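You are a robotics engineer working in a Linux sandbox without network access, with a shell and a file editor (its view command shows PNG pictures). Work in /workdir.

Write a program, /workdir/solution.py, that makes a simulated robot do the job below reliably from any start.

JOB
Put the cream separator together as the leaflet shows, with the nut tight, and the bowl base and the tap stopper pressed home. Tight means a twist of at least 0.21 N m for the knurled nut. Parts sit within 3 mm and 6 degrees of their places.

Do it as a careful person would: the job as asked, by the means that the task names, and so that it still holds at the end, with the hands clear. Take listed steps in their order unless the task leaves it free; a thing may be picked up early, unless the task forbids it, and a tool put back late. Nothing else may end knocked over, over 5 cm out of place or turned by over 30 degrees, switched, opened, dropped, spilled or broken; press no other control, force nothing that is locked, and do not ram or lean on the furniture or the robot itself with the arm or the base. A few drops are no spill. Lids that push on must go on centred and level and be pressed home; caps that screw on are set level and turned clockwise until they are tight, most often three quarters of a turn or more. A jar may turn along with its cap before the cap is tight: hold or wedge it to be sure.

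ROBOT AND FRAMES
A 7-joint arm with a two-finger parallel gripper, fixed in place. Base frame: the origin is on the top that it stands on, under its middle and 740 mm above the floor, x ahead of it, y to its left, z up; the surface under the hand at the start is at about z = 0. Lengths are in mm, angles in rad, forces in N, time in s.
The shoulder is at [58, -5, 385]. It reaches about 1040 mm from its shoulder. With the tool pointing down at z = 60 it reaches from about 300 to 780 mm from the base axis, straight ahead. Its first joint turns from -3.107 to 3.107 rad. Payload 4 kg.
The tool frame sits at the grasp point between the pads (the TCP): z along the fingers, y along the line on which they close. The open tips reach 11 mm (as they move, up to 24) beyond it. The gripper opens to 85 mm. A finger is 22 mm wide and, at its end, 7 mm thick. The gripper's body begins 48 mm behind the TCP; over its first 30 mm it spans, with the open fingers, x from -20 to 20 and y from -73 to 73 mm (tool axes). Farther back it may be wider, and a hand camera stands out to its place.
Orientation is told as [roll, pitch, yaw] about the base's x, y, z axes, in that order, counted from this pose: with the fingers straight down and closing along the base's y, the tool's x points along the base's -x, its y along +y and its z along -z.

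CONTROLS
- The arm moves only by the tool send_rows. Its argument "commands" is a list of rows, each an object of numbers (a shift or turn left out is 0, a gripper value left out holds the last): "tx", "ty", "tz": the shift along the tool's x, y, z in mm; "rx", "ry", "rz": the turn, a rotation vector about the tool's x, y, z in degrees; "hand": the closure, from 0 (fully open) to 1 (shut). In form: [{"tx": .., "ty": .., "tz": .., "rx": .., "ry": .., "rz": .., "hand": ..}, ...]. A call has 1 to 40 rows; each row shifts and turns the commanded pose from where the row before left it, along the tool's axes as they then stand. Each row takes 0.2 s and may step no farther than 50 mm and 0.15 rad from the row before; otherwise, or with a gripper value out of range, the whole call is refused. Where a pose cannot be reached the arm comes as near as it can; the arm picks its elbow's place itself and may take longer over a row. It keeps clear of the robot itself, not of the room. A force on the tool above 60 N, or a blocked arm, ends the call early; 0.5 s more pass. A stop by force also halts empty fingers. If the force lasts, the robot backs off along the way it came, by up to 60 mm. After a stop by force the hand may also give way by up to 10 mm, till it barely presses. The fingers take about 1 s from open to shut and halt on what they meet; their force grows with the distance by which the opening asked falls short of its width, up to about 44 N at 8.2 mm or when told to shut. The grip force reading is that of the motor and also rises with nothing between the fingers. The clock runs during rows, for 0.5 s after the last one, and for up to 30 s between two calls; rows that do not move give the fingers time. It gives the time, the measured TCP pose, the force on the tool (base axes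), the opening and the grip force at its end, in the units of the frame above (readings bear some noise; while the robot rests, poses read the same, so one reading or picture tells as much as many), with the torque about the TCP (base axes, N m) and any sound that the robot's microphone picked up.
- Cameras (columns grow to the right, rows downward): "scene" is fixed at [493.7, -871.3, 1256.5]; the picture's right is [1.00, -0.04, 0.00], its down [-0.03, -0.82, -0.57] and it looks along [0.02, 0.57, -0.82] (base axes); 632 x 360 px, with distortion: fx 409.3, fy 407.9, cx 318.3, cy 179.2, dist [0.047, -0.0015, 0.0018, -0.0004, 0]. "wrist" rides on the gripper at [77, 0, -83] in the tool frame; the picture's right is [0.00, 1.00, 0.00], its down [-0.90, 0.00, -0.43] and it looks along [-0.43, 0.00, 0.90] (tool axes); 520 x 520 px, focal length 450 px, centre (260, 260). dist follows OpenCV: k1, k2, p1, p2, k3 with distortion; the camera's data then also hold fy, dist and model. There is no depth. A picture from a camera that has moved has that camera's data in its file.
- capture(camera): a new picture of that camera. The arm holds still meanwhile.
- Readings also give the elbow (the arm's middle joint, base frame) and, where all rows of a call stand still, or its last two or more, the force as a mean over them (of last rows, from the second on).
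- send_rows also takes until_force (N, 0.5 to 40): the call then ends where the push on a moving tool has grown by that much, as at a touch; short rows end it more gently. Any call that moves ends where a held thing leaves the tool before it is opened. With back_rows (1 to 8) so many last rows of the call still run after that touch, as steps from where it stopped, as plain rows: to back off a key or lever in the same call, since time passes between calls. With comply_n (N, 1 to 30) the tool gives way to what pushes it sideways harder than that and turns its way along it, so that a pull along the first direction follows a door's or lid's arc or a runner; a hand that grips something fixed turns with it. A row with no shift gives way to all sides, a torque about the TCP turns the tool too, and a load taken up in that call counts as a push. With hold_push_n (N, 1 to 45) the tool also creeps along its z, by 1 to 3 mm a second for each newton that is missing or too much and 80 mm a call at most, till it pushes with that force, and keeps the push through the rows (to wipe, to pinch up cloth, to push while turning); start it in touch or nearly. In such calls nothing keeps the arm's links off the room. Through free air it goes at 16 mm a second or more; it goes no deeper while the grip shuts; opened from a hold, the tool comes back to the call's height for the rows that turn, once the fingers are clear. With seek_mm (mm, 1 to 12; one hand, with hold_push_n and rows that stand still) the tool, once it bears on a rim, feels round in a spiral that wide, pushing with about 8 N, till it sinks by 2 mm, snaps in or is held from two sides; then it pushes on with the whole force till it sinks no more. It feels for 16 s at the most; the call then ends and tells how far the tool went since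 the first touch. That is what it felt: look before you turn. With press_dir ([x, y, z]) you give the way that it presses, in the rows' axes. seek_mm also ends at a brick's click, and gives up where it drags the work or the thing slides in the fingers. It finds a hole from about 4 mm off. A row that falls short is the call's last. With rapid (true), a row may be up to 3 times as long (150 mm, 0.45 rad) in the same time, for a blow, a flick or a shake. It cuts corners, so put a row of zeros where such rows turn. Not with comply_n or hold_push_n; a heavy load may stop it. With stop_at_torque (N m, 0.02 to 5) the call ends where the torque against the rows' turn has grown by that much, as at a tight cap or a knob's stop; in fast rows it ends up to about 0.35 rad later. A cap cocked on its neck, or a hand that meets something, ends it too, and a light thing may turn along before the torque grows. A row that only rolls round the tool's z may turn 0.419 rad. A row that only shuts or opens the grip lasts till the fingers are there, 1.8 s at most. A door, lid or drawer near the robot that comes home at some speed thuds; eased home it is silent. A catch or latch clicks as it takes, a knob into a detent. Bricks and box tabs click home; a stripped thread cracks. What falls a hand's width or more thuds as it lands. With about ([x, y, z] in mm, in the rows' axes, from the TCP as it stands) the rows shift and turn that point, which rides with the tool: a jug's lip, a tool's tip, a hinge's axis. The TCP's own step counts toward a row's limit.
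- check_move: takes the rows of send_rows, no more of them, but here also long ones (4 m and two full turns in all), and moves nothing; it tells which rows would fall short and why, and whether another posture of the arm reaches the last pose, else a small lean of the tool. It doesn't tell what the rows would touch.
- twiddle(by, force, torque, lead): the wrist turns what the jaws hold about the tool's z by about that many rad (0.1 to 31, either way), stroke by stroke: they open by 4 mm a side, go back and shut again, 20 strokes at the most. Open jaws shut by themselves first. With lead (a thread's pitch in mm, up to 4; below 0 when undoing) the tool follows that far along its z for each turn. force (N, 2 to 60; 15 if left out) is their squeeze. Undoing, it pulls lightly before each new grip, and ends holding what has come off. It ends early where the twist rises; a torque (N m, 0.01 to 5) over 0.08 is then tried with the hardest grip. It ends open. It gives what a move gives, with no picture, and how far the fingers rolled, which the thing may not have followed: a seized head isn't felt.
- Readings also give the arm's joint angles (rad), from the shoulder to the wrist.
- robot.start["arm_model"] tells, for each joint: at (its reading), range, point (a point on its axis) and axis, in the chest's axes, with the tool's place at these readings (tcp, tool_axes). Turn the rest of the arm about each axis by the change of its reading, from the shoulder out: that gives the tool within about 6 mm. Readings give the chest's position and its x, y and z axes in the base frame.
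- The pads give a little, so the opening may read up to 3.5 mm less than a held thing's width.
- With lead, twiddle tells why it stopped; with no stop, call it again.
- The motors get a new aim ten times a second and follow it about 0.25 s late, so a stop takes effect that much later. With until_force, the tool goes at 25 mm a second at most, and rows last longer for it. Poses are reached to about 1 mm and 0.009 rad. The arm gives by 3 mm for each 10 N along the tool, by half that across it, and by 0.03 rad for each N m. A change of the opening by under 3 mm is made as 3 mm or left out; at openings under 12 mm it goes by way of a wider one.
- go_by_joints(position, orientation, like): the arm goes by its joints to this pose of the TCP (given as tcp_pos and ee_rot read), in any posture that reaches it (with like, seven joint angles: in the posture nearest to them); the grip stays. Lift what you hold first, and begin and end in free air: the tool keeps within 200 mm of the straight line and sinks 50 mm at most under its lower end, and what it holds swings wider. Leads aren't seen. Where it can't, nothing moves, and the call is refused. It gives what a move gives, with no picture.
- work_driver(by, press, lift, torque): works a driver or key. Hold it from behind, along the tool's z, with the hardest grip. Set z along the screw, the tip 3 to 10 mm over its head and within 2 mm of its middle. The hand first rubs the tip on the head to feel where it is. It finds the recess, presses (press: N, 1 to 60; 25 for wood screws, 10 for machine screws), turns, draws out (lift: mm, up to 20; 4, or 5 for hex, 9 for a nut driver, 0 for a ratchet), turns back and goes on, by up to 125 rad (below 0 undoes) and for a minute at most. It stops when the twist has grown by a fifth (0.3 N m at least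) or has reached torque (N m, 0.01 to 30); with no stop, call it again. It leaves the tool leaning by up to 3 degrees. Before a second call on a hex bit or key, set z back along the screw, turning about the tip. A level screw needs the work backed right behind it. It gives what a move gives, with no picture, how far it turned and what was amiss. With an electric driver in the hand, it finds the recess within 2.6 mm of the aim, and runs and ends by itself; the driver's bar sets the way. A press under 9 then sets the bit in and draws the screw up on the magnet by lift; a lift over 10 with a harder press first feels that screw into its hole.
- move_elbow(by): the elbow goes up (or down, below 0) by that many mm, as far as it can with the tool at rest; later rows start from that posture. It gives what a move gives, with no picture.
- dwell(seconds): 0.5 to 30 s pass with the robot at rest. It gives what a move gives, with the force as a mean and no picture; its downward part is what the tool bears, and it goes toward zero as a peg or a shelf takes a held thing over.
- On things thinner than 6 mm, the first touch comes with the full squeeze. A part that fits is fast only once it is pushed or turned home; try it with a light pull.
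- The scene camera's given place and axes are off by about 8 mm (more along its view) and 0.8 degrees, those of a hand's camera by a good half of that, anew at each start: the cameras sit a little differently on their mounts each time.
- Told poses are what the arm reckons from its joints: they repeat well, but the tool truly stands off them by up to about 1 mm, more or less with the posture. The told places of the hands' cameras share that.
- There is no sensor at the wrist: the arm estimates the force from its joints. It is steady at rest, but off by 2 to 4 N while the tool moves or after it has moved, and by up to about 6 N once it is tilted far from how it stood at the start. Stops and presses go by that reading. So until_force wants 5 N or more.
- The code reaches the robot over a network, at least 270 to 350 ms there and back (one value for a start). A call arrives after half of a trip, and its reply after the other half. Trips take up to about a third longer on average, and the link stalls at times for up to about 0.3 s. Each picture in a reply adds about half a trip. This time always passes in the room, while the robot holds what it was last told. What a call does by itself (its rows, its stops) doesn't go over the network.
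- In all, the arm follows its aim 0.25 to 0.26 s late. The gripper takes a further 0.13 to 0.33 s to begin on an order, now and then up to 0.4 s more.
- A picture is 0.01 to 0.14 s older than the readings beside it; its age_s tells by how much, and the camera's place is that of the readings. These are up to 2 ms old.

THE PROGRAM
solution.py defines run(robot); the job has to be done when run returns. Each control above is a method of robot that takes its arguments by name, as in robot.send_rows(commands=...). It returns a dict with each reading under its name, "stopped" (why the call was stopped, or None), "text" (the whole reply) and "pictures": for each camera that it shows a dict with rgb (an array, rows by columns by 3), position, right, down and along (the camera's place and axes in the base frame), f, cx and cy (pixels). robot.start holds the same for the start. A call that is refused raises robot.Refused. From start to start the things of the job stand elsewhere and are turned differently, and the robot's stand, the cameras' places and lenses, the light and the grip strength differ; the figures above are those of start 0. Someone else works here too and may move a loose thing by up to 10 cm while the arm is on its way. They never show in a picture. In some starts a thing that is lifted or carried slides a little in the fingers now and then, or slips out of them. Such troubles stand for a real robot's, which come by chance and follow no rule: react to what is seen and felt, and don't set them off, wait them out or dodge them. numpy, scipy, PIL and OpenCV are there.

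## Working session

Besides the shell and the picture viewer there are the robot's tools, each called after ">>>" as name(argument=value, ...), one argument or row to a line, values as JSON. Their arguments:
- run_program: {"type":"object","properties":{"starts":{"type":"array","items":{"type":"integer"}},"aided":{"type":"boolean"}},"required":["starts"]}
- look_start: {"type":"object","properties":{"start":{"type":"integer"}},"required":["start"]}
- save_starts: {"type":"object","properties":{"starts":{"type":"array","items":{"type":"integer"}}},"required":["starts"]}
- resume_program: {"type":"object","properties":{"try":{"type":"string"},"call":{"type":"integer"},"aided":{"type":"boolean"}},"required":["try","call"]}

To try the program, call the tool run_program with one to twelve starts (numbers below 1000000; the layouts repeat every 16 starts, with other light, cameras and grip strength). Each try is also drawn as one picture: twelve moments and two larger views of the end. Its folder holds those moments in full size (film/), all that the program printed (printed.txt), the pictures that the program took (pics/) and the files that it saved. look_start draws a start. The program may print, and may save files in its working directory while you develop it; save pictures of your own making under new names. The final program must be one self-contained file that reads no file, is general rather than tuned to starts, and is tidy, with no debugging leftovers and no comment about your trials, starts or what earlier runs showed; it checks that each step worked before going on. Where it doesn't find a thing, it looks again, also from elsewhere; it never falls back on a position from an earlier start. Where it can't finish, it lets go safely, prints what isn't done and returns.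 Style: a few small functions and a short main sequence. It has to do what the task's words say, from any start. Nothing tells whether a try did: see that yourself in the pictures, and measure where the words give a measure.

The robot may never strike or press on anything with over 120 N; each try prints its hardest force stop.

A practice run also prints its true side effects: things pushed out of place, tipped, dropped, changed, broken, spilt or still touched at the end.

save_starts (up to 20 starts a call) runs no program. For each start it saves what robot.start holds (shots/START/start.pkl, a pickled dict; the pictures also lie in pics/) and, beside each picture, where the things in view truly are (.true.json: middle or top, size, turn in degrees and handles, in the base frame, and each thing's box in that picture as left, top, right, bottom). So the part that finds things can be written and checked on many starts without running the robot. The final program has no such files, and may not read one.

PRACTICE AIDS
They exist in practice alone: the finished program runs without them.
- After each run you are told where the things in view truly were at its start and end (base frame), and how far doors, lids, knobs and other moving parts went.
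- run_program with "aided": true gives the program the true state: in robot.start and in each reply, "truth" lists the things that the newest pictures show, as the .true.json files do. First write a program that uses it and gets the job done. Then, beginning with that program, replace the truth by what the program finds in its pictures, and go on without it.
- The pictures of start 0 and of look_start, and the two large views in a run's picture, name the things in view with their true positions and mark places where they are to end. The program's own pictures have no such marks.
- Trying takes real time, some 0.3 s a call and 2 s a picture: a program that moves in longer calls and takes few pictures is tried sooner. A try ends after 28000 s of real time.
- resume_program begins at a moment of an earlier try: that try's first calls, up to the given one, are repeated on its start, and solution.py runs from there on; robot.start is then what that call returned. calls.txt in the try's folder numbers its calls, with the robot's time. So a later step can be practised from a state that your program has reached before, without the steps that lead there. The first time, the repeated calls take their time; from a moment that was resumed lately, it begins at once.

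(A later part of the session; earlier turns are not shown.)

```bash
cd /workdir; wc -l src/*.py dev/*; cat src/a_parts.py src/b_arm.py
```

```text
   197 src/a_parts.py
   130 src/b_arm.py
   317 src/c_vision.py
   453 src/d_job.py
    43 dev/ba.py
    10 dev/build.sh
   116 dev/core.py
    85 dev/exp0.py
   105 dev/exp0_full.py
    39 dev/exp1.py
   106 dev/hook.py
    32 dev/kin.py
    38 dev/lib0.py
    40 dev/lib1.py
     1 dev/log.sh
    58 dev/meas.py
    24 dev/off.py
     1 dev/pp.sh
    10 dev/sheet.py
    19 dev/show.py
    26 dev/survey0.py
   210 dev/vis.py
  2060 total
"""Puts the cream separator together, finding each part with the hand's camera.

Lengths are in mm and angles in rad. A pose is a point and a matrix of axes, in the base frame.
"""
from contextlib import suppress
from dataclasses import dataclass, replace
from functools import cached_property

import cv2
import numpy as np
from scipy.optimize import least_squares
from scipy.spatial.transform import Rotation


class Trouble(Exception):
    """A step went wrong."""


# Geometry

UP = np.array([0.0, 0.0, 1.0])
UPRIGHT = np.eye(3)


def turn(vector):
    return Rotation.from_rotvec(vector).as_matrix()


def turn_of(matrix):
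    return Rotation.from_matrix(matrix).as_rotvec()


def wrap(angle):
    return (angle + np.pi) % (2 * np.pi) - np.pi


def level(angle):
    return np.stack([np.cos(angle), np.sin(angle), 0 * angle], -1)


def angle_of(vector):
    return np.arctan2(vector[1], vector[0])


def apart(points, other):
    """Distance as seen from above."""
    return np.linalg.norm((points - other)[..., :2], axis=-1)


def at_height(point, z):
    return np.array([point[0], point[1], z], float)


def lattice(xs, ys, zs):
    return np.stack(np.meshgrid(xs, ys, zs, indexing="ij"), -1).reshape(-1, 3).astype(float)


def span(half, step):
    return np.arange(-half, half + step / 2, step)


def circle(radius, z, count):
    return level(np.arange(count) * 2 * np.pi / count) * radius + UP * z


def balls(points, radius):
    return np.column_stack([points, np.full(len(points), radius)])


# The parts

@dataclass(eq=False)
class Part:
    """A round part: its shape and colour, where it belongs and how it is held."""

    name: str
    outline: list                # (radius, height) of the upper side, from the axis outward
    edges: tuple                 # the corners of the outline that show as circles
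    paint: tuple                 # (radius, height) of a band in the part's colour
    tint: tuple                  # that colour as log(red / green), log(blue / green), and its slack
    seat: float = 0              # height of the foot in the machine
    width: float = 0             # the gripper's opening on it
    hold: tuple = (0, 0)         # (radius, height) of the top of what is pinched
    bite: float = 0              # how far the fingers reach below that
    leans: tuple = (0, 0.15, 0.3, 0.45, 0.6, -0.15, -0.3)
    rests: tuple = (0, 8)        # heights at which its foot may stand while it is loose
    lowest: float = 0            # the hand has no room to take its foot lower than this
    tube: float = None           # where its tube points, counted from the housing's label
    sides: tuple = ()            # the corners from which a wall that shows in profile runs

    @property
    def radius(self):
        return max(r for r, _ in self.outline)

    @property
    def height(self):
        return max(z for _, z in self.outline)

    @cached_property
    def rims(self):
        """Points on the circular edges, and the tangents there."""
        points = np.vstack([circle(r, z, int(20 + 1.5 * r)) for r, z in (self.outline[i] for i in self.edges)])
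        return points, level(angle_of(points.T) + np.pi / 2)

    @cached_property
    def section(self):
        """The inside of the outline, in cells of a quarter mm."""
        corners = [(self.outline[0][0], 0), *self.outline, (self.outline[-1][0], 0)]
        filled = cv2.fillPoly(np.zeros((400, 400), np.uint8), [np.int32(np.array(corners) * 4)], 1)
        return cv2.erode(filled, np.ones((5, 5)), borderValue=0) > 0

    @cached_property
    def body(self):
        """Balls (x, y, z, radius) that cover the part."""
        line = np.vstack([np.linspace(a, b, int(np.hypot(*np.subtract(a, b)) / 7) + 2)[1:]
                          for a, b in zip(self.outline, self.outline[1:])])
        skin = balls(np.vstack([circle(r, z, int(r) + 3) for r, z in line]), 0)
        return skin if self.tube is None else np.r_[skin, balls(lattice(range(60, 113, 4), [0], [12, 23]), 7)]


GREY = (0.03, -0.13, 0.22)
HOUSING = Part("housing", [(3, 65), (5, 63), (5, 53), (14, 53), (14, 50), (53.5, 50), (53.5, 78), (57, 78),
                           (60, 8), (70, 8), (70, 0)], (3, 6, 7, 9), (35, 50), (0.5, -0.15, 0.35))
BASE = Part("bowl base", [(4.75, 92), (7, 89), (7, 12), (28, 12), (30, 10), (30, 8), (39, 8), (39, 0)],
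            (0, 3, 6), (20, 12), GREY, seat=54, width=14, hold=(0, 90), bite=28, sides=(1,))
RING = Part("sealing ring", [(31, 0), (31, 4), (37, 4), (37, 0)], (1, 2), (34, 4), (0.06, -0.17, 0.3),
            seat=61, width=5, hold=(34, 4), bite=6, leans=(0.85,), rests=(18, 0, 8), lowest=71)
DISTRIBUTOR = Part("milk distributor", [(7.25, 55), (9, 55), (9, 17.5), (30, 5.5), (30, 0)], (0, 1, 3),
                   (20, 11), (0.25, -1.0, 0.4), seat=66.4, width=20.5, hold=(0, 55), bite=20)
DISC = Part("bowl disc", [(11.25, 14), (16, 14), (30, 2), (30, 0)], (0, 1, 2), (23, 8), GREY,
            seat=74.4, width=58.5, hold=(0, 2), bite=5, leans=(0,), rests=(20, 0, 8), lowest=84)
TOP_DISC = replace(DISC, name="top disc", outline=[(11.25, 22), (16, 22), (16, 14), (30, 2), (30, 0)],
                   edges=(0, 1, 3), seat=102.3)
HOOD = Part("bowl hood", [(7.4, 68), (21, 68), (21, 56.5), (36, 42), (36, 0)], (0, 1, 3), (15, 68), GREY,
            seat=65.4, width=42, hold=(0, 68), bite=11)
NUT = Part("knurled nut", [(7.5, 11), (14.2, 11), (14.2, 0)], (0, 1), (11, 11), (0.15, -0.6, 0.66),
           seat=143.3, width=29.5, hold=(0, 11), bite=8.5)
MILK_SPOUT = Part("milk spout", [(41, 10), (53, 10), (53, 41.5), (57, 41.5), (57, 7)], (0, 2, 3), (47, 10),
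                  (-0.3, 0.2, 0.25), seat=71, width=5, hold=(55, 41.5), bite=20, tube=np.radians(-60))
CREAM_SPOUT = Part("cream spout", [(33.5, 10.5), (53, 10.5), (53, 45), (57, 45), (57, 7)], (0, 2, 3), (44, 10.5),
                   (0.14, -0.75, 0.35), seat=105.5, width=5, hold=(55, 45), bite=22, tube=np.radians(75))
CHAMBER = Part("float chamber", [(0, 10), (26.5, 10), (26.5, 18), (29.5, 18), (29.5, 10), (53, 10), (53, 37),
                                 (57, 37), (57, 7)], (2, 3, 6, 7), (41, 10), GREY,
               seat=143, width=5, hold=(55, 37), bite=19)
FLOAT = Part("float", [(0, 23), (6.3, 23), (6.3, 11), (25, 11), (25, 0)], (1, 3), (17, 11), (0.5, -0.55, 0.35),
             seat=153, width=13.5, hold=(0, 23), bite=10.5)
TANK = Part("milk tank", [(8, 28), (12, 28), (12, 10), (54, 10), (77, 38), (77, 73), (80, 73), (80, 38)],
            (0, 1, 3, 5, 6), (35, 10), GREY, seat=173, width=5, hold=(78.5, 73), bite=25)
STOPPER = Part("tap stopper", [(0, 80), (9, 80), (11, 78), (11, 66), (5.8, 63), (5.8, 4), (4, 0)], (2, 3, 6),
               (0, 72), GREY, seat=183.5, width=21.7, hold=(0, 72), bite=9, sides=(2, 4),
               leans=(-0.2, -0.3))
STOPPER_HOLDS = [replace(STOPPER, leans=(0, 0.2, -0.2), width=width, hold=(0, z), bite=bite)
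                 for width, z, bite in ((21.7, 72, 9), (11.6, 50, 5), (11.6, 38, 5), (11.6, 26, 5))]

LEAFLET_ORDER = [BASE, RING, DISTRIBUTOR, *[DISC] * 7, TOP_DISC, HOOD, NUT, MILK_SPOUT, CREAM_SPOUT,
                 CHAMBER, FLOAT, TANK, STOPPER]
DISC_PITCH = 3.95
NUT_TIGHT_SEAT = 133.5


@dataclass(eq=False)
class Thing:
    """A part at a pose. Its z runs up its axis from the foot, and its x along its tube."""

    part: Part
    foot: np.ndarray
    axes: np.ndarray

    def place(self, points):
        return self.foot + points @ self.axes.T

    def moved(self, shift, spin=UPRIGHT, about=None):
        about = self.foot if about is None else about
        return Thing(self.part, about + shift + spin @ (self.foot - about), spin @ self.axes)

    def stood_up(self):
        return Thing(self.part, self.foot, Rotation.align_vectors(UP, self.axes[:, 2])[0].as_matrix() @ self.axes)

    def relative_to(self, pose):
        return Thing(self.part, (self.foot - pose[0]) @ pose[1], pose[1].T @ self.axes)

    def carried_to(self, pose):
        return Thing(self.part, pose[0] + pose[1] @ self.foot, pose[1] @ self.axes)

    @property
    def lies(self):
        return self.axes[2, 2] < 0.5

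    @property
    def body(self):
        return balls(self.place(self.part.body[:, :3]), self.part.body[:, 3])

    @property
    def grip_point(self):
        return self.place(UP * self.part.hold[1])


# The arm

FLIP = np.diag([1.0, -1.0, -1.0])
SHOULDER = np.array([58.0, 0.0, 385.0])
UPPER_ARM, FOREARM, HAND = 421.0, 314.0, 309.5
CAMERA_AT = np.array([77.0, 0.0, -83.0])
CAMERA_ALONG = np.array([-0.43, 0.0, 0.9])


def bearing(point):
    return angle_of(point - SHOULDER)


def tool_axes(heading, lean=0.0, roll=0.0):
    """The camera's side faces the heading; the fingers lean toward it."""
    return Rotation.from_euler("ZYX", [heading, -lean, roll]).as_matrix() @ FLIP


def tool_angles(axes):
    (xx, _, _), (yx, _, _), (zx, zy, zz) = axes @ FLIP
    return np.array([np.arctan2(yx, xx), np.arcsin(np.clip(zx, -1, 1)), np.arctan2(zy, zz)])


def tip_reach(opening):
    """How far the finger tips stand beyond the TCP."""
    return np.sqrt(57.5**2 - (opening / 2 - 5.5) ** 2) - 33


def strain(point, axes):
    """How awkward a pose is for the arm with its elbow up; infinite where it is out of reach."""
    wrist = point - HAND * axes[:, 2] - SHOULDER
    stretch, out = np.linalg.norm(wrist), level(angle_of(wrist))
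    swing = wrap(tool_angles(axes)[0] - bearing(point))
    if not 255 < stretch < 722 or abs(swing) > 2.7 or apart(wrist, 0) < 150:
        return np.inf
    bend = np.arccos((stretch**2 + FOREARM**2 - UPPER_ARM**2) / (2 * stretch * FOREARM))
    pitch = np.arcsin(wrist[2] / stretch) - bend
    forearm = out * np.cos(pitch) + UP * np.sin(pitch)
    hinge = np.cross(forearm, axes[:, 2])
    hinge = hinge * np.sign(hinge @ np.cross(UP, out) + 0.5 * np.linalg.norm(hinge))
    flex, roll = np.arccos(forearm @ axes[:, 2]), np.arctan2(hinge @ axes[:, 0], -hinge @ axes[:, 1])
    if flex > 1.9 or abs(roll) > 2.75:
        return np.inf
    return (0.1 * swing**2 + max(0, abs(roll) - 2.3) * 3 + max(0, flex - 1.5) * 2
            + max(0, stretch - 680) / 20 + max(0, 300 - stretch) / 30)


def between(start, end, step, swing=0.0):
    """Poses on the straight way to the end. The hand turns the way round that its last joint allows."""
    first, last = tool_angles(start[1]), tool_angles(end[1])
    first[0] = bearing(start[0]) + swing + wrap(first[0] - bearing(start[0]) - swing)
    last[0] = bearing(end[0]) + wrap(last[0] - bearing(end[0]))
    count = int(max(np.linalg.norm(end[0] - start[0]), np.abs(last - first).sum() * step / 0.14) / step) + 1
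    return [(start[0] + u * (end[0] - start[0]), tool_axes(*first + u * (last - first)))
            for u in np.arange(1, count + 1) / count]


def viewpoint(target, distance, swing, leans):
    """The first pose in reach from which the camera has the target in its clear field."""
    for lean in leans:
        axes = tool_axes(bearing(target) + swing, lean)
        point = target - axes @ (CAMERA_AT + distance * (CAMERA_ALONG + [0.1, 0, 0]))
        if strain(point, axes) < 3:
            return point, axes
    return None


class Arm:
    def __init__(self, robot):
        self.robot, self.sounds = robot, ""
        self.note(robot.start)
        self.aim, self.asked, self.load = self.pose, self.opening, None

    def note(self, reply):
        self.reply, self.opening = reply, reply["gripper_width"]
        self.point = np.array(reply["tcp_pos"], float)
        self.axes = Rotation.from_euler("xyz", reply["ee_rot"]).as_matrix() @ np.diag([-1.0, 1.0, -1.0])
        self.pose = self.point, self.axes
        self.sounds += str(reply.get("heard") or "")
        return reply

    def send(self, point, axes=None, step=40, **options):
        """Heads straight for a pose, and tells whether the arm got there."""
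        axes = self.aim[1] if axes is None else axes
        poses = [self.aim, *between(self.aim, (point, axes), step, self.reply["joint angles"][6] / 2)]
        names = "tx", "ty", "tz", "rx", "ry", "rz"
        rows = [dict(zip(names, np.r_[a.T @ (q - p), np.degrees(turn_of(a.T @ b))].tolist()))
                for (p, a), (q, b) in zip(poses, poses[1:])]
        for i in range(0, len(rows), 40):
            if self.note(self.robot.send_rows(commands=rows[i:i + 40], **options))["stopped"]:
                break
        off, askew = self.point - point, turn_of(self.axes @ axes.T)
        there = np.linalg.norm(off) < 2.5 and np.linalg.norm(askew) < 0.025 and not self.reply["stopped"]
        share = 0.25 if there else 1
        self.aim = point + share * off, turn(share * askew) @ axes
        if self.load is not None and self.opening < self.load - 3:
            self.load = None
            raise Trouble("it slipped out of the fingers")
        return there

    def move(self, point, axes=None, step=40):
        axes = self.aim[1] if axes is None else axes
        if not any(self.send(point, axes, step) for _ in range(3)):
            raise Trouble("the arm did not get where it was sent")

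    def rise(self, z):
        if z > self.point[2] + 2:
            self.move(at_height(self.aim[0], z), step=20)

    def grip(self, opening):
        opening = np.clip(opening, 0, 85)
        self.load = None
        if opening != self.asked:
            self.note(self.robot.send_rows(commands=[{"hand": float(1 - opening / 85)}]))
            self.asked = opening

    def roll(self, swing, sink=0.0, **options):
        """Rolls the upright hand to a heading counted from its bearing, and then sinks it a little."""
        angle = float(np.degrees(wrap(tool_angles(self.axes)[0] - bearing(self.point)) - swing))
        count = int(abs(angle) / 23) + 1
        self.note(self.robot.send_rows(commands=[{"rz": angle / count}] * count + [{"tz": sink}], **options))
        self.aim = self.pose
        return not self.reply["stopped"]

    def twiddle(self, **options):
        self.note(self.robot.twiddle(**options))
        self.aim, self.asked = self.pose, None
        return self.reply
```

```bash
cd /workdir; cat src/c_vision.py
```

```text
# Seeing

def finger_blocks(opening):
    """Corners of four blocks that cover the fingers and their links, in the tool frame."""
    inner, tip = opening / 2 - 1, tip_reach(opening)
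    pad = np.r_[lattice([-12, 12], [inner, inner + 11], [tip + 1]), lattice([-12, 12], [inner, inner + 17], [tip - 40])]
    link = np.r_[lattice([-14, 16], [inner, inner + 28], [tip - 36]), lattice([-19, 19], [inner, 73], [-55])]
    return [block * [1, side, 1] for block in (pad, link) for side in (1, -1)]


def sample(image, pixels):
    flat = pixels.reshape(-1, 2).astype(np.float32)
    rows = np.pad(flat, ((0, 1000 - len(flat) % 1000), (0, 0))).reshape(-1, 1000, 2)
    values = cv2.remap(image, rows, None, cv2.INTER_LINEAR).reshape(-1, *image.shape[2:])
    return values[:len(flat)].reshape(pixels.shape[:-1] + image.shape[2:])


class View:
    """A picture of the hand's camera, and where it was taken."""

    def __init__(self, picture, pose, opening, mount):
        axes = np.column_stack([picture[name] for name in ("right", "down", "along")])
        self.told = np.array(picture["position"], float), Rotation.from_matrix(axes).as_matrix()
        self.focal, self.middle = picture["f"], np.array([picture["cx"], picture["cy"]]) - 0.5
        self.remount(mount)
        rgb = cv2.GaussianBlur(picture["rgb"].astype(np.float32), (0, 0), 0.8)
        dx, dy = cv2.Sobel(rgb, -1, 1, 0) / 8, cv2.Sobel(rgb, -1, 0, 1) / 8
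        self.logs = np.log(rgb + 2)
        self.slopes = np.dstack([(dx * dx - dy * dy).sum(2), 2 * (dx * dy).sum(2), (dx * dx + dy * dy).sum(2)])
        self.clear = np.ones(rgb.shape[:2], np.float32)
        for block in finger_blocks(opening):
            hull = cv2.convexHull(self.pixels(pose[0] + block @ pose[1].T).astype(np.int32))
            cv2.fillConvexPoly(self.clear, hull, 0)

    def remount(self, mount):
        """Takes in how the camera sits off its told place: a shift and a turn."""
        at, axes = self.told
        self.at, self.axes = at + axes @ mount[:3], axes @ turn(mount[3:])

    def pixels(self, points):
        local = (points - self.at) @ self.axes
        return local[..., :2] * self.focal / np.maximum(local[..., 2:], 5) + self.middle

    def shows(self, points):
        return sample(self.clear, self.pixels(points)) > 0.99

    def trace(self, points, tangents):
        """The pixels of points on a line, and the line's normals there."""
        pixels = self.pixels(points)
        along = self.pixels(points + tangents) - pixels
        return pixels, along[..., ::-1] * [1, -1] / (np.linalg.norm(along, axis=-1, keepdims=True) + 1e-9)

    def contrast(self, pixels, normals):
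        """The squared slopes across and along a line: their difference and their sum."""
        a, b, total = np.moveaxis(sample(self.slopes, pixels), -1, 0)
        x, y = np.moveaxis(normals, -1, 0)
        return a * (x * x - y * y) + 2 * b * x * y, total

    def support(self, points, tangents):
        """For each row of points, the share that lies on edges of the picture."""
        pixels, normals = self.trace(points, tangents)
        across, total = self.contrast(pixels, normals)
        clear = sample(self.clear, pixels)
        return (clear * (across / (total + 12)).clip(0) ** 3).mean(-1) / (clear.mean(-1) + 0.15)


def colours_at(views, points, facing=UP):
    """The mean log colour of points in the views that show them, and zero where none does."""
    total, count = 0, 1e-6
    for view in views:
        rays = view.at - points
        shown = view.shows(points) & ((rays * facing).sum(-1) > 0.2 * np.linalg.norm(rays, axis=-1))
        total, count = total + shown[..., None] * sample(view.logs, view.pixels(points)), count + shown
    return total / count[..., None]


def off_tint(part, logs):
    red, blue, slack = part.tint
    return np.hypot(logs[..., 0] - logs[..., 1] - red, logs[..., 2] - logs[..., 1] - blue) / slack


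def visible_edges(thing, view):
    """Points and tangents, in the thing's frame, of the edges that the view should show."""
    part, eye = thing.part, (view.at - thing.foot) @ thing.axes
    points, tangents = part.rims
    for i in part.sides:
        (radius, top), (_, bottom) = part.outline[i:i + 2]
        around = angle_of(eye) + np.array([1, -1]) * np.arccos(min(1, radius / apart(eye, 0)))
        walls = (level(around) * radius + np.arange(bottom + 1, top, 2)[:, None, None] * UP).reshape(-1, 3)
        points, tangents = np.r_[points, walls], np.r_[tangents, 0 * walls + UP]
    rays = (eye - points) / np.linalg.norm(eye - points, axis=1, keepdims=True)
    paths = points + np.arange(2, 100, 2)[:, None, None] * rays
    rows, columns = (np.clip(4 * value, 0, 399).astype(int) for value in (paths[..., 2], apart(paths, 0)))
    shown = ~part.section[rows, columns].any(0) & view.shows(thing.place(points))
    return points[shown], tangents[shown]


def match(thing, view, reach):
    """Pairs the thing's edges with the picture's edges within reach pixels of them."""
    points, tangents = visible_edges(thing, view)
    pixels, normals = view.trace(thing.place(points), tangents @ thing.axes.T)
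    steps = span(reach + 1, 0.5)
    across, total = view.contrast(pixels[:, None] + steps[:, None] * normals[:, None], normals[:, None])
    slope = np.sqrt(across.clip(0))
    peak = (slope >= np.roll(slope, 1, 1)) & (slope >= np.roll(slope, -1, 1)) & (abs(steps) <= reach)
    merit = (peak & (across > 0.8 * total + 2)) * slope / (slope + 5) / (1 + (steps / reach) ** 2)
    weights = (slope**4 + 1e-9) * (abs(steps - steps[merit.argmax(1), None]) < 1.1)
    found = pixels + normals * (weights @ steps / weights.sum(1))[:, None]
    good = merit.max(1) > 0
    return view, points[good], found[good], normals[good], len(points)


def misses(thing, matches):
    return np.concatenate([((view.pixels(thing.place(points)) - found) * normals).sum(1)
                           for view, points, found, normals, _ in matches])


def solve(errors, spread):
    """Robust least squares, over changes that are expected to stay within the spread."""
    def residuals(x):
        error = errors(x * spread)
        return np.r_[0.5 * np.sign(error) * np.sqrt(np.log1p((error / 0.6) ** 2)), x]
    return least_squares(residuals, np.zeros(len(spread)), method="lm", max_nfev=200).x * spread


@dataclass
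class Fit:
    """A pose, with the number of its edge points that the pictures show and that they should show."""

    thing: Thing
    found: int
    due: int

    @property
    def quality(self):
        return self.found / (self.due + 10)

    @property
    def merit(self):
        return self.found - 0.25 * self.due


def fit(thing, views, lift, tilt):
    """Refines a pose whose height and tilt are that unsure."""
    level_thing = thing.stood_up().axes @ thing.axes.T

    def changed(x):
        return thing.moved(x[:3], turn([x[3], x[4], 0] @ level_thing), thing.grip_point)
    x = np.zeros(5)
    for reach in (4, 2.5, 1.5):
        matches = [match(changed(x), view, reach) for view in views]
        x = solve(lambda x: misses(changed(x), matches), np.array([4, 4, lift, tilt, tilt]))
    return Fit(changed(x), (abs(misses(changed(x), matches)) < 1).sum(), sum(m[-1] for m in matches))


def slide(thing, views, shifts):
    """Moves the thing by the shift that suits the views best, and tells how well it does."""
    scores = -0.003 * np.linalg.norm(shifts, axis=1)
    for view in views:
        points, tangents = (array[::len(array) // 120 + 1] for array in visible_edges(thing, view))
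        if len(points) > 20:
            scores += view.support(shifts[:, None] + thing.place(points), tangents @ thing.axes.T) / len(views)
    return thing.moved(shifts[scores.argmax()]), scores.max()


def locate(guesses, views, shifts, lift, tilt):
    """Tries each guess at each shift and refines the best. The first guess has the benefit of the doubt."""
    first, *others = (slide(thing, views, shifts) for thing in guesses)
    others = sorted(others, key=lambda result: -result[1])[:5]
    first, *others = (fit(thing, views, lift, tilt) for thing, _ in (first, *others))
    return max([first, *others], key=lambda result: result.merit + 0.05 * first.due * (result is first))


def likeness(part, views, feet):
    """For each foot, how well the views agree in colour and edges with the part standing there."""
    found, seen = np.zeros(len(feet)), np.full(len(feet), 0.3)
    points, tangents = (array[::len(array) // 60 + 1] for array in part.rims)
    for view in views:
        inside = np.flatnonzero(view.shows(feet + UP * part.height))
        seen[inside] += 1
        for some in np.array_split(inside, len(inside) // 10000 + 1):
            band = view.pixels(feet[some, None] + circle(*part.paint, 8))
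            clear = sample(view.clear, band)
            some = some[(clear * (off_tint(part, sample(view.logs, band)) < 1)).sum(1) > 0.6 * clear.sum(1)]
            found[some] += view.support(feet[some, None] + points, tangents)
    return found / seen


def aligned_to_tube(thing, views, half):
    """Turns a spout about its axis, by up to half, to where the views show its tube."""
    if thing.part.tube is None:
        return thing
    angles = span(half, 0.01)
    strips = lattice(range(66, 103, 6), [-10, -4, 0, 4, 10], [23.5])
    logs = colours_at(views, thing.place(np.array([strips @ turn(UP * a).T for a in angles])))
    hue = np.array(thing.part.tint[:2]) / np.hypot(*thing.part.tint[:2])
    depth = np.where(logs[..., 1] > 0, (logs[..., ::2] - logs[..., 1:2]) @ hue, np.nan).reshape(len(angles), -1, 5)
    ridge = (depth[..., 1:4].mean(-1) - depth[..., ::4].max(-1)).clip(-0.2, 0.4)
    score = np.convolve(np.nan_to_num(ridge).mean(1), np.hanning(9) / 4, "same")
    return thing if score.max() < 0.07 else thing.moved(0, turn(thing.axes[:, 2] * angles[score.argmax()]))


def calibrate(views, housing):
    """Works out together where the housing stands and how the camera sits on its mount."""
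    matches = []
    for view in views:
        if view.shows(housing.place(HOUSING.rims[0])).mean() > 0.6:
            seen = locate([housing], [view], lattice(span(20, 1), span(20, 1), [-6, 0, 6]), 6, 0.01)
            if seen.quality > 0.5:
                matches.append(match(seen.thing, view, 1.5))
    if len(matches) < 4:
        raise Trouble("the housing did not show clearly")

    def errors(x):
        for view in views:
            view.remount(x[3:])
        return misses(housing.moved(x[:3]), matches)
    x = solve(errors, np.array([20, 20, 1.5, 5, 5, 5, 0.01, 0.01, 0.01]))
    errors(x)
    return housing.moved(x[:3]), x[3:]


def find_front(views, foot):
    """The way that the housing's label faces, midway between two of its screws."""
    angles = np.radians(np.arange(360.0))
    out = level(angles)
    wall, flange = (colours_at(views, foot + out * r + UP * z, out)[:, 1] for r, z in ((59, 35), (65, 10)))
    label = np.where(wall > 0, wall - np.median(wall[wall > 0]), 0).clip(0, 0.6)
    beside = np.array([np.roll(flange, 4), np.roll(flange, -4)])
    screw = (flange - beside.max(0)).clip(0, 0.5) * (beside.min(0) > 0)
    score = sum(np.roll(label, k) for k in range(-35, 36)) + 5 * sum(np.roll(screw, k) for k in range(45, 360, 90))
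    return angles[score.argmax()]


def find_leaflet(views, housing):
    """Balls that cover the leaflet, which leans back from a long pale edge behind the housing."""
    strip = lattice(np.arange(-340, -70, 5), span(480, 10), [0])
    best = 0.1, None, None
    for skew in span(0.24, 0.03):
        frame = housing.moved(0, turn(UP * skew))
        behind, before = (colours_at(views, frame.place(strip + [d, 0, 0])) for d in (-5, 5))
        step = (behind - before)[:, 0].clip(-0.3, 0.3) * (behind[:, 0] * before[:, 0] > 0)
        score = cv2.blur(step.reshape(-1, 97), (41, 1), borderType=cv2.BORDER_CONSTANT).ravel()
        best = max(best, (score.max(), frame, strip[score.argmax()]), key=lambda option: option[0])
    _, frame, middle = best
    if frame is None:
        return np.zeros((0, 4))
    sheet = lattice([-8], span(220, 11), range(0, 280, 11))
    return balls(frame.place(middle + sheet - np.outer(sheet[:, 2], [0.48, 0, 0])), 10)


def find_rack(things):
    """The draining board's long axis, and balls that cover it, from the discs and the ring on it."""
    discs = np.array([t.foot for t in things if t.part in (DISC, TOP_DISC) and t.foot[2] > 15])
    rings = [t.foot for t in things if t.part is RING]
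    if len(discs) < 6 or not rings:
        raise Trouble("the draining board was not found")
    middle = at_height(discs.mean(0), 0)
    frame = turn(UP * angle_of(np.linalg.svd(discs - discs.mean(0))[2][0]))
    frame = frame * np.append(np.sign(((rings[0] - middle) @ frame)[:2]), 1)
    board = balls(lattice(range(-156, 235, 6), span(74, 6.15), [7]), 1)
    pegs = balls(np.r_[lattice(range(-117, 118, 78), [-38, 38], [9, 18]), lattice([195], [-46], [9, 18])], 14)
    rails = balls(lattice(range(156, 235, 4), [17, 49], [15]), 3)
    cover = np.r_[board, pegs, rails]
    return angle_of(frame[:, 0]), balls(middle + cover[:, :3] @ frame.T, cover[:, 3])


def lying_stopper(head, heading, slope=0.08):
    """The stopper on its side, with its head resting on the table."""
    axes = turn(UP * heading) @ turn([0, np.pi / 2 - slope, 0])
    return Thing(STOPPER, at_height(head, 11) - STOPPER.hold[1] * axes[:, 2], axes)


def find_stopper(views, feet):
    """The stopper, which lies on its side as a dark shape on a lighter ground."""
    shade = colours_at(views, feet + UP * 12)[:, 1]
    heads = feet[(shade > 0) & (shade < np.median(shade[shade > 0]) - 0.45)] + UP * 12
    inside = np.r_[lattice([0], [-6, 6], [0]), lattice([-60, -45, -30, -15, 0], [0], [0])]
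    outside = np.r_[lattice([-55, -38, -20], [-12, 12], [0]), lattice([0], [-17, 17], [0]), [[15, 0, 0]]]
    best = 0.25, None
    for angle in np.radians(range(0, 360, 6)) if len(heads) else ():
        spin = turn(UP * angle)
        dark, light = (colours_at(views, heads[:, None] + p @ spin.T)[..., 1] for p in (inside, outside))
        score = np.sort(light)[:, 1:5].mean(1) - np.sort(np.where(dark > 0, dark, 9))[:, -3:].mean(1)
        best = max(best, (score.max(), lying_stopper(heads[score.argmax()], angle)), key=lambda option: option[0])
    return [] if best[1] is None else [best[1]]


def find_things(views, parts, housing):
    """Finds the parts round the housing, the large ones first. The top disc is the disc with a collar."""
    feet = housing.place(lattice(np.arange(-270, 320, 2.5), span(620, 2.5), [0])) * [1, 1, 0]
    feet = feet[(apart(feet, SHOULDER) > 160) & (apart(feet, housing.foot) > 75)]
    kinds = [DISC if part is TOP_DISC else part for part in parts]
    things = []
    for part in sorted(dict.fromkeys(kinds), key=lambda part: -part.radius * (part is not RING)):
        wanted = len(things) + kinds.count(part)
        if part is STOPPER:
            things += find_stopper(views, feet[::2])
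        for z in part.rests:
            scores = likeness(part, views, feet + UP * z) if len(things) < wanted and part is not STOPPER else []
            while len(things) < wanted and np.max(scores, initial=0) > 0.33:
                thing = fit(Thing(part, feet[scores.argmax()] + UP * z, UPRIGHT), views, 0.1, 1e-4).thing
                things.append(aligned_to_tube(thing, views, 3.3))
                free = apart(feet, thing.foot) > part.radius + 5
                feet, scores = feet[free], scores[free]
    discs = [thing for thing in things if thing.part is DISC]
    if discs and TOP_DISC in parts:
        max(discs, key=lambda disc: collar(disc, views)).part = TOP_DISC
    return things


def collar(disc, views):
    """How much better a disc fits as the top disc than as a plain one."""
    top, plain = (fit(replace(disc, part=part), views, 0.1, 1e-4).quality for part in (TOP_DISC, DISC))
    return top - plain
```

```bash
cd /workdir; cat src/d_job.py
```

```text
class Eye:
    """Takes the hand's camera to where it can see, and measures what it shows."""

    HOUSING_VIEWS = [(0, 0, 170), (-1.1, 0.4, 230), (-2.2, 0, 150), (0, -0.3, 250), (1.1, 0.4, 170), (2.2, 0, 230)]
    TABLE_SPOTS = lattice([-90, 170], [-410, -140, 140, 410], [0])[[0, 4, 5, 1, 2, 6, 7, 3]]

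    def __init__(self, robot, arm):
        self.robot, self.arm, self.mount = robot, arm, np.zeros(6)

    def look(self):
        picture = self.robot.capture(camera="wrist")["pictures"]["wrist"]
        return View(picture, self.arm.pose, self.arm.opening, self.mount)

    def look_down_on(self, target):
        self.arm.send(*viewpoint(target, 450, 0, (0.3, 0.15, 0.45, 0, 0.6, -0.2, 0.75, -0.4)) or self.arm.aim)
        return self.look()

    def look_twice(self):
        """Two views side by side, which tell depth."""
        point, axes = self.arm.aim
        views = []
        for side in (-45, 45):
            self.arm.send(point + side * axes[:, 1], axes)
            views.append(self.look())
        return views

    def find_housing(self):
        """Sweeps the table for the housing, and looks at it from all sides."""
        for angle in (0, 0.7, -0.7, 1.4, -1.4, 2.1, -2.1, 0.35, -0.35, 1.05, -1.05):
            target = at_height(SHOULDER + 480 * level(angle), 0)
            feet = target + lattice(span(280, 2), span(280, 2), [0])
            scores = likeness(HOUSING, [self.look_down_on(target)], feet)
            if scores.max() > 0.22:
                foot = feet[scores.argmax()]
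                return self.look_at_housing(foot), foot
        raise Trouble("the housing was not found")

    def look_at_housing(self, foot):
        views = []
        for swing, lean, z in self.HOUSING_VIEWS:
            self.arm.send(at_height(foot, z), tool_axes(bearing(foot) + swing, lean))
            views.append(self.look())
        self.arm.rise(330)
        return views + [self.look_down_on(foot + aside) for aside in circle(160, 0, 5)]

    def measure_housing(self, views, foot):
        housing, self.mount = calibrate(views, Thing(HOUSING, foot, UPRIGHT))
        return housing.moved(0, turn(UP * find_front(views, housing.foot)))

    def look_around(self, housing, attempt):
        """Views of the whole table, from other places at each attempt."""
        return [self.look_down_on(spot + 60 * min(attempt, 1) * level(2.4 * attempt))
                for spot in housing.place(self.TABLE_SPOTS)]

    def sight(self, thing):
        """Looks at a loose thing, which should be about where it was."""
        views = [self.look()]
        seen = locate([thing], views, lattice(span(14, 1), span(14, 1), [0]), 0.1, 0.01 if thing.lies else 1e-4)
        if seen.quality < 0.45:
            raise Trouble("it is not where it was")
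        return aligned_to_tube(seen.thing, views, 0.4)

    def sight_lying(self, stopper):
        """Looks at the stopper, whose head or tip may lie on the draining board."""
        guesses = [lying_stopper(stopper.grip_point, angle_of(stopper.axes[:, 2]) + aside, slope)
                   for aside in sorted(span(0.18, 0.06), key=abs) for slope in (0.08, -0.05)]
        seen = locate(guesses, self.look_twice(), lattice(span(16, 1), span(16, 1), [0, 8]), 0.3, 0.03)
        if seen.quality < 0.4:
            raise Trouble("it is not where it was")
        return seen.thing

    def sight_held(self, thing):
        """Looks how a thing sits between the fingers, where it may have slid or tipped."""
        views, (point, axes) = [self.look()], self.arm.pose
        kept = locate([thing], views, lattice(span(4, 0.5), span(4, 0.5), [0]), 0.1, 0.01 if thing.part.sides else 1e-3)
        guesses = [thing.moved(0, turn(axes[:, 1] * a), point + axes[:, 2] * 15) for a in sorted(span(0.3, 0.05), key=abs)]
        slid = locate(guesses, views, lattice(span(8, 1), [-1, 0, 1], np.arange(-6, 13, 1.5)) @ axes.T, 2, 0.01)
        seen = slid if slid.merit > kept.merit + 0.15 * kept.due else kept
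        return aligned_to_tube(seen.thing if seen.quality > 0.4 else thing, views, 0.4)

    def sight_seated(self, seat):
        """Looks how a part sits in the machine. Gives None where it is not there."""
        views = self.look_twice()
        guesses = [seat.moved(0, turn(tilt)) for tilt in (0 * UP, *circle(0.08, 0, 6))]
        seen = locate(guesses, views, lattice(span(10, 1), span(10, 1), np.arange(-4, 13, 2)), 2, 0.02)
        there = seen.quality > 0.38 and seen.thing.foot[2] > seat.foot[2] - 2.5
        return aligned_to_tube(seen.thing, views, 1.5) if there else None


# Planning

SPARE_OPENING = 11
PARTS_TOP = 95


def hand_boxes(opening):
    """Lower and upper corners of boxes that cover one half of the hand, in the tool frame."""
    inner, tip = opening / 2, tip_reach(opening)
    return np.array([[(-11, inner, tip - 14), (11, inner + 9, tip)],
                     [(-11, inner, tip - 38), (11, inner + 14, tip - 14)],
                     [(-18, inner, tip - 52), (18, inner + 26, tip - 38)],
                     [(-20, -73, -78), (20, 73, -48)],
                     [(-45, -50, -320), (45, 50, -78)],
                     [(58, -20, -105), (97, 20, -66)],
                     [(-68, -48, -170), (84, 48, -112)]])


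def crowding(pose, part, obstacles):
    """Grows as the hand, opened round the part, comes close to the obstacles, which are balls."""
    local = (obstacles[:, :3] - pose[0]) @ pose[1]
    near = (abs(local[:, :2]) < 125).all(1) & (local[:, 2] < 55)
    local, radii = local[near], obstacles[near, 3]
    local[:, 1] = abs(local[:, 1])
    low, high = hand_boxes(part.width + SPARE_OPENING).transpose(1, 0, 2)[:, :, None]
    outside = np.maximum(low - local, local - high)
    gaps = (np.linalg.norm(outside.clip(0), axis=-1) + outside.max(-1).clip(None, 0)).min(0) - radii
    return np.exp(-gaps.clip(-3) / 2.5).sum() * 0.5


def pinch(thing, heading, lean, side):
    """The hand's pose that has the pinched surface in the middle of what the pads cover."""
    part, axes, top = thing.part, tool_axes(heading, lean), thing.grip_point
    bite = min(part.bite, top[2] - 1)
    cos, tan = np.cos(lean), max(abs(np.tan(lean)), 1e-6)
    middle = (min(22 * cos, bite / tan) - bite * tan) / 2 - 11 * cos
    tips = top + side * part.hold[0] * axes[:, 1] - np.sign(lean) * middle * level(heading)
    return tips + UP * (11 * cos * tan - bite) - axes[:, 2] * tip_reach(part.width), axes


def squared(held, side):
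    """A thing, given in the tool frame, as the closing pads centre and align it."""
    axis, top = held.axes[:, 2], held.grip_point
    shift = np.array([0, -side * held.part.hold[0] - top[1], 0])
    return held.moved(shift, turn(np.cross(axis, axis * [1, 0, 1])), top)


def carrying(held, goal):
    """The hand's pose that brings a thing, given in the tool frame, to the goal."""
    axes = goal.axes @ held.axes.T
    return goal.foot - axes @ held.foot, axes


def hang(held, *poses):
    """How high the TCP has to pass over things, with this thing in the fingers."""
    return max(25, *(-(axes @ held.foot)[2] for _, axes in poses)) + 20


@dataclass
class Plan:
    cost: float
    thing: Thing = None
    grasp: tuple = None    # heading, lean and side
    goal: Thing = None


class Bench:
    """What stands on the table, and the ways for the hand among it."""

    def __init__(self, housing, loose, views):
        self.housing, self.loose, self.stack = housing, loose, [housing]
        self.rack_heading, rack = find_rack(loose)
        self.fixtures = np.r_[rack, find_leaflet(views, housing)]
        self.wide_spots = [thing.foot for thing in loose if thing.part.radius > 38]
        self.random = np.random.default_rng(0)

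    def nearest(self, part):
        things = [thing for thing in self.loose if thing.part is part]
        return min(things, key=lambda thing: apart(thing.foot, self.housing.foot), default=None)

    def seat(self, part):
        z = part.seat + DISC_PITCH * (part is DISC) * sum(thing.part is DISC for thing in self.stack)
        centre = self.stack[-1].foot if part in (FLOAT, STOPPER) else self.housing.foot
        return Thing(part, at_height(centre, self.housing.foot[2] + z), turn(UP * (part.tube or 0)) @ self.housing.axes)

    def seats(self, thing):
        """The poses in the machine that will do for the thing."""
        seat = self.seat(thing.part)
        if thing.part.tube is not None:
            return [seat]
        return [replace(seat, axes=turn(UP * a) @ thing.stood_up().axes) for a in np.radians(range(0, 360, 15))]

    def is_seated(self, thing, slack):
        seat = self.seat(thing.part)
        askew = turn_of(thing.axes @ seat.axes.T)
        return apart(thing.foot, seat.foot) < slack and thing.foot[2] < seat.foot[2] + 2.8 and abs(askew).max() < 0.07

    def ceiling(self, point):
        """The height of what may stand under the hand at this point."""
        top = max(PARTS_TOP, *(thing.foot[2] + thing.part.height for thing in self.stack))
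        return top if apart(point, self.housing.foot) < 260 else PARTS_TOP

    def route(self, start, end, clearance):
        """Poses from above the start to above the end that keep the TCP that far over everything."""
        poses = [(at_height(p, max(p[2], self.ceiling(p) + clearance)), axes) for p, axes in (start, end)]
        for point, axes in between(*sorted(poses, key=lambda pose: pose[0][2]), 20):
            if self.ceiling(point) + clearance > point[2] + 1:
                return [poses[0], (at_height(point, self.ceiling(point) + clearance), axes), poses[1]]
        return poses

    def passable(self, start, end, clearance):
        route = self.route(start, end, clearance)
        return all(strain(*pose) < np.inf for a, b in zip(route, route[1:]) for pose in [a, *between(a, b, 150)])

    def obstacles(self, thing, near):
        """Balls round a point that cover all but the thing's own bowl."""
        others = [other.body for other in self.loose if apart(other.foot, thing.foot) > 1]
        cover = np.vstack([self.fixtures, thing.body[thing.body[:, 3] > 0], *others, *(t.body for t in self.stack)])
        return cover[apart(cover[:, :3], near) < 330]

    def grasps(self, thing):
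        headings = self.rack_heading + np.radians(range(0, 360, 180 if thing.part is RING else 15))
        if thing.lies:
            headings = angle_of(thing.axes[:, 2]) + np.array([0] if thing.part is STOPPER else [0, np.pi])
        sides = (1, -1) if thing.part.hold[0] else (1,)
        return [(heading, lean, side) for heading in headings for lean in thing.part.leans for side in sides]

    def picks(self, thing, variety):
        obstacles = self.obstacles(thing, thing.foot)
        for grasp in self.grasps(thing):
            pose = pinch(thing, *grasp)
            cost = strain(*pose) + 2 * abs(grasp[1]) + variety * self.random.random()
            if cost < np.inf:
                yield Plan(cost + crowding(pose, thing.part, obstacles), thing, grasp)

    def plan(self, thing, goals, variety=0):
        """The easiest way to pinch the thing and to bring it to one of the goals."""
        best, obstacles = Plan(np.inf), self.obstacles(thing, goals[0].foot)
        for pick in sorted(self.picks(thing, variety), key=lambda pick: pick.cost)[:80]:
            start = pinch(thing, *pick.grasp)
            held = thing.relative_to(start)
            for goal in goals:
                end = carrying(held, goal)
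                cost = pick.cost + strain(*end)
                if cost < best.cost:
                    cost += crowding(end, thing.part, obstacles)
                if cost < best.cost and self.passable(start, end, hang(held, start, end)):
                    best = replace(pick, cost=cost, goal=goal)
        return best

    def plan_laying_out(self, stopper):
        """A way to lay the stopper where the hand can easily take it by its head and stand it up."""
        places = [lying_stopper(spot + 30 * level(a), a) for spot in self.wide_spots for a in bearing(spot) + span(0.8, 0.8)]
        goal = min(places, key=lambda place: self.plan(place, self.seats(place)).cost
                   + strain(*pinch(place, angle_of(place.axes[:, 2]), 0, 1)))
        return min((self.plan(replace(stopper, part=hold), [goal]) for hold in STOPPER_HOLDS),
                   key=lambda plan: plan.cost)


# The job

class Job:
    def __init__(self, robot):
        self.robot, self.arm = robot, Arm(robot)
        self.eye = Eye(robot, self.arm)
        self.todo = list(LEAFLET_ORDER)
        self.bench = self.held = self.origin = None

    def take_stock(self):
        """Finds the housing, and around it the parts and what else stands in the way."""
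        self.let_go()
        close, foot = self.eye.find_housing()
        housing, around = self.eye.measure_housing(close, foot), []
        for attempt in range(3):
            around += self.eye.look_around(housing, attempt)
            housing = self.eye.measure_housing(close + around, housing.foot)
            loose = find_things(around, self.todo, housing)
            if len(loose) == len(self.todo):
                break
        self.bench = Bench(housing, loose, around)

    def search(self, part, attempt):
        """Looks over the whole table anew."""
        self.let_go()
        self.bench.loose = find_things(self.eye.look_around(self.bench.housing, attempt), self.todo, self.bench.housing)
        thing = self.bench.nearest(part)
        if thing is None:
            raise Trouble("it was not found")
        return thing

    def travel(self, point, axes, clearance=45, step=40):
        above, *onward = self.bench.route(self.arm.aim, (point, axes), clearance)
        self.arm.rise(above[0][2])
        for pose in onward:
            self.arm.move(*pose, step)

    def reach_for(self, plan):
        """Brings the open fingers round the thing, and tells where it is."""
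        arm, (heading, lean, side) = self.arm, plan.grasp
        point, axes = pinch(plan.thing, *plan.grasp)
        self.travel(point + UP * 60, axes)
        arm.grip(plan.thing.part.width + SPARE_OPENING)
        thing = self.eye.sight(plan.thing)
        point, axes = pinch(thing, heading + turn_of(thing.axes @ plan.thing.axes.T)[2], lean, side)
        arm.move(at_height(point, arm.aim[0][2]), axes)
        if not arm.send(point, step=10, until_force=8):
            if arm.point[2] > point[2] + 4:
                raise Trouble("the fingers met something on their way down")
            arm.move(arm.aim[0] + UP * 1.5)
        return thing

    def pick(self, plan):
        if plan.thing is None:
            raise Trouble("it is out of reach")
        arm, part = self.arm, plan.thing.part
        self.origin = self.reach_for(plan)
        arm.grip(part.width - 9)
        if abs(arm.opening - part.width) > 3:
            raise Trouble("the fingers missed it")
        self.held, arm.load = squared(self.origin.relative_to(arm.pose), plan.grasp[2]), arm.opening
        self.bench.loose = [thing for thing in self.bench.loose if apart(thing.foot, plan.thing.foot) > 1]
        arm.move(arm.aim[0] + UP * 25, step=8)

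    def put(self, goal):
        """Carries the held thing to the goal, lowers it till it bears there, and lets go."""
        arm, end = self.arm, carrying(self.held, goal)
        self.travel(*end, hang(self.held, arm.pose, end), step=30)
        above = arm.point[2]
        for nudge in (0 * UP, 0 * UP, *circle(2, 0, 5)):
            self.held = self.eye.sight_held(self.held.carried_to(arm.pose)).relative_to(arm.pose)
            if self.lower(goal.moved(nudge)):
                arm.grip(self.held.part.width + SPARE_OPENING - 1)
                arm.rise(arm.point[2] + 45)
                return
            arm.rise(above)
        raise Trouble("it would not go down in its place")

    def lower(self, goal):
        arm, (point, axes) = self.arm, carrying(self.held, goal)
        arm.move(point + UP * (self.held.carried_to(arm.aim).foot[2] - goal.foot[2]), axes)
        miss = at_height(goal.foot - self.held.carried_to(arm.pose).foot, 0)
        if np.linalg.norm(miss) > 0.7:
            arm.move(arm.aim[0] + miss, axes)
            point = at_height(arm.aim[0], point[2])
        arm.send(point - UP * 5, step=10, until_force=7)
        drop = max(goal.part.lowest - goal.foot[2], 0) if goal.foot[2] > 40 else 4
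        return arm.point[2] < point[2] + drop + 4

    def let_go(self):
        """Puts back what the hand still holds, and takes the open hand well up."""
        try:
            if self.arm.load is not None:
                self.put(self.origin)
        except Trouble as trouble:
            print(f"{self.origin.part.name}: {trouble}")
        self.arm.grip(self.arm.opening + SPARE_OPENING)
        self.arm.send(at_height(self.arm.aim[0], max(self.arm.point[2], 370)), step=20)
        if self.bench:
            self.arm.send(at_height(self.bench.housing.foot, 370), tool_axes(bearing(self.bench.housing.foot)))
        self.arm.grip(85)

    def study(self, thing):
        """Takes a close look at a thing that lies on its side."""
        self.travel(*viewpoint(thing.place(UP * 45), 230, 0, (0.3, 0, 0.6, -0.3)) or self.arm.aim)
        return self.eye.sight_lying(thing)

    def fit_in(self, thing, variety):
        bench = self.bench
        if thing.lies:
            bench.loose = [other for other in bench.loose if other is not thing]
            thing = self.study(thing)
        plan = bench.plan(thing, bench.seats(thing), variety)
        if thing.lies and plan.cost > 6:
            plan = bench.plan_laying_out(thing)
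            self.pick(plan)
            self.put(plan.goal)
            thing = self.study(plan.goal)
            plan = bench.plan(thing, bench.seats(thing), variety)
        self.pick(plan)
        self.put(plan.goal)

    def inspect(self, seat):
        """Looks for a part on its seat, if need be from a second side."""
        part = seat.part
        target, distance, swing = seat.foot + UP * part.height, 150 + 1.4 * part.radius, 0
        if part.tube is not None:
            target, distance = target + 30 * seat.axes[:, 0], 270
            swing = np.clip(wrap(angle_of(seat.axes[:, 0]) - bearing(target)), -2.2, 2.2)
        for aside in (0, 1 if swing < 0 else -1):
            self.travel(*viewpoint(target, distance, swing + aside, (0, 0.2, 0.4)) or self.arm.aim)
            seen = self.eye.sight_seated(seat)
            if seen:
                return seen
        return None

    def seat(self, part):
        """Brings a part onto its seat. Till it is seen there, it is sought and taken anew."""
        self.arm.sounds = ""
        thing = self.bench.nearest(part)
        for attempt in range(7):
            try:
                self.fit_in(thing or self.search(part, attempt), attempt)
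            except Trouble as trouble:
                print(f"{part.name}: {trouble}")
                self.let_go()
            thing = self.inspect(self.bench.seat(part))
            if thing and self.bench.is_seated(thing, slack=2 + 0.15 * attempt):
                self.bench.stack.append(thing)
                return thing
        raise Trouble(f"the {part.name} could not be put in")

    def press_home(self, thing):
        """Pushes on the top of a part with shut fingers till it snaps in."""
        arm, top = self.arm, thing.place(UP * thing.part.height) + UP * tip_reach(0)
        self.travel(top + UP * 20, tool_axes(bearing(top)))
        arm.grip(0)
        for _ in range(3):
            arm.move(top + UP * 8)
            arm.send(top - UP * 25, step=5, until_force=40)
            if "snap" in arm.sounds:
                return
        raise Trouble(f"the {thing.part.name} did not snap in")

    def spin_down(self, nut):
        """Runs the loose nut down its thread in long, light strokes till it begins to bear."""
        arm, (point, axes) = self.arm, pinch(nut, bearing(nut.foot) + 2.2, 0, 1)
        self.travel(point + UP * 20, axes)
        arm.grip(NUT.width + SPARE_OPENING)
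        arm.send(point, step=10, until_force=8)
        for _ in range(int(nut.foot[2] - NUT_TIGHT_SEAT)):
            arm.grip(NUT.width - 4.5)
            free = arm.roll(-2.2, stop_at_torque=0.25)
            arm.grip(NUT.width + SPARE_OPENING)
            arm.roll(2.2, sink=1.0 * free)
            if not free:
                break

    def tighten(self, nut):
        """Screws the nut down till the twist rises, and sees that it has come down onto the hood."""
        tight = replace(nut, foot=self.bench.housing.foot + UP * NUT_TIGHT_SEAT)
        for _ in range(5):
            self.spin_down(nut)
            reply = self.arm.twiddle(by=8, force=20, torque=0.4, lead=1.5)
            nut = self.inspect(tight) or nut
            if "torque asked for" in reply["text"] and nut.foot[2] < tight.foot[2] + 2:
                return
        raise Trouble("the nut did not screw down tight")


def run(robot):
    job = Job(robot)
    try:
        job.take_stock()
        for part in LEAFLET_ORDER:
            thing = job.seat(part)
            if part in (BASE, STOPPER):
                job.press_home(thing)
            if part is NUT:
                job.tighten(thing)
            job.todo.remove(part)
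    except (Trouble, robot.Refused) as trouble:
        print(f"Stopped: {trouble}. Not done: {', '.join(part.name for part in job.todo)}.")
    with suppress(Trouble, robot.Refused):
        job.let_go()
```

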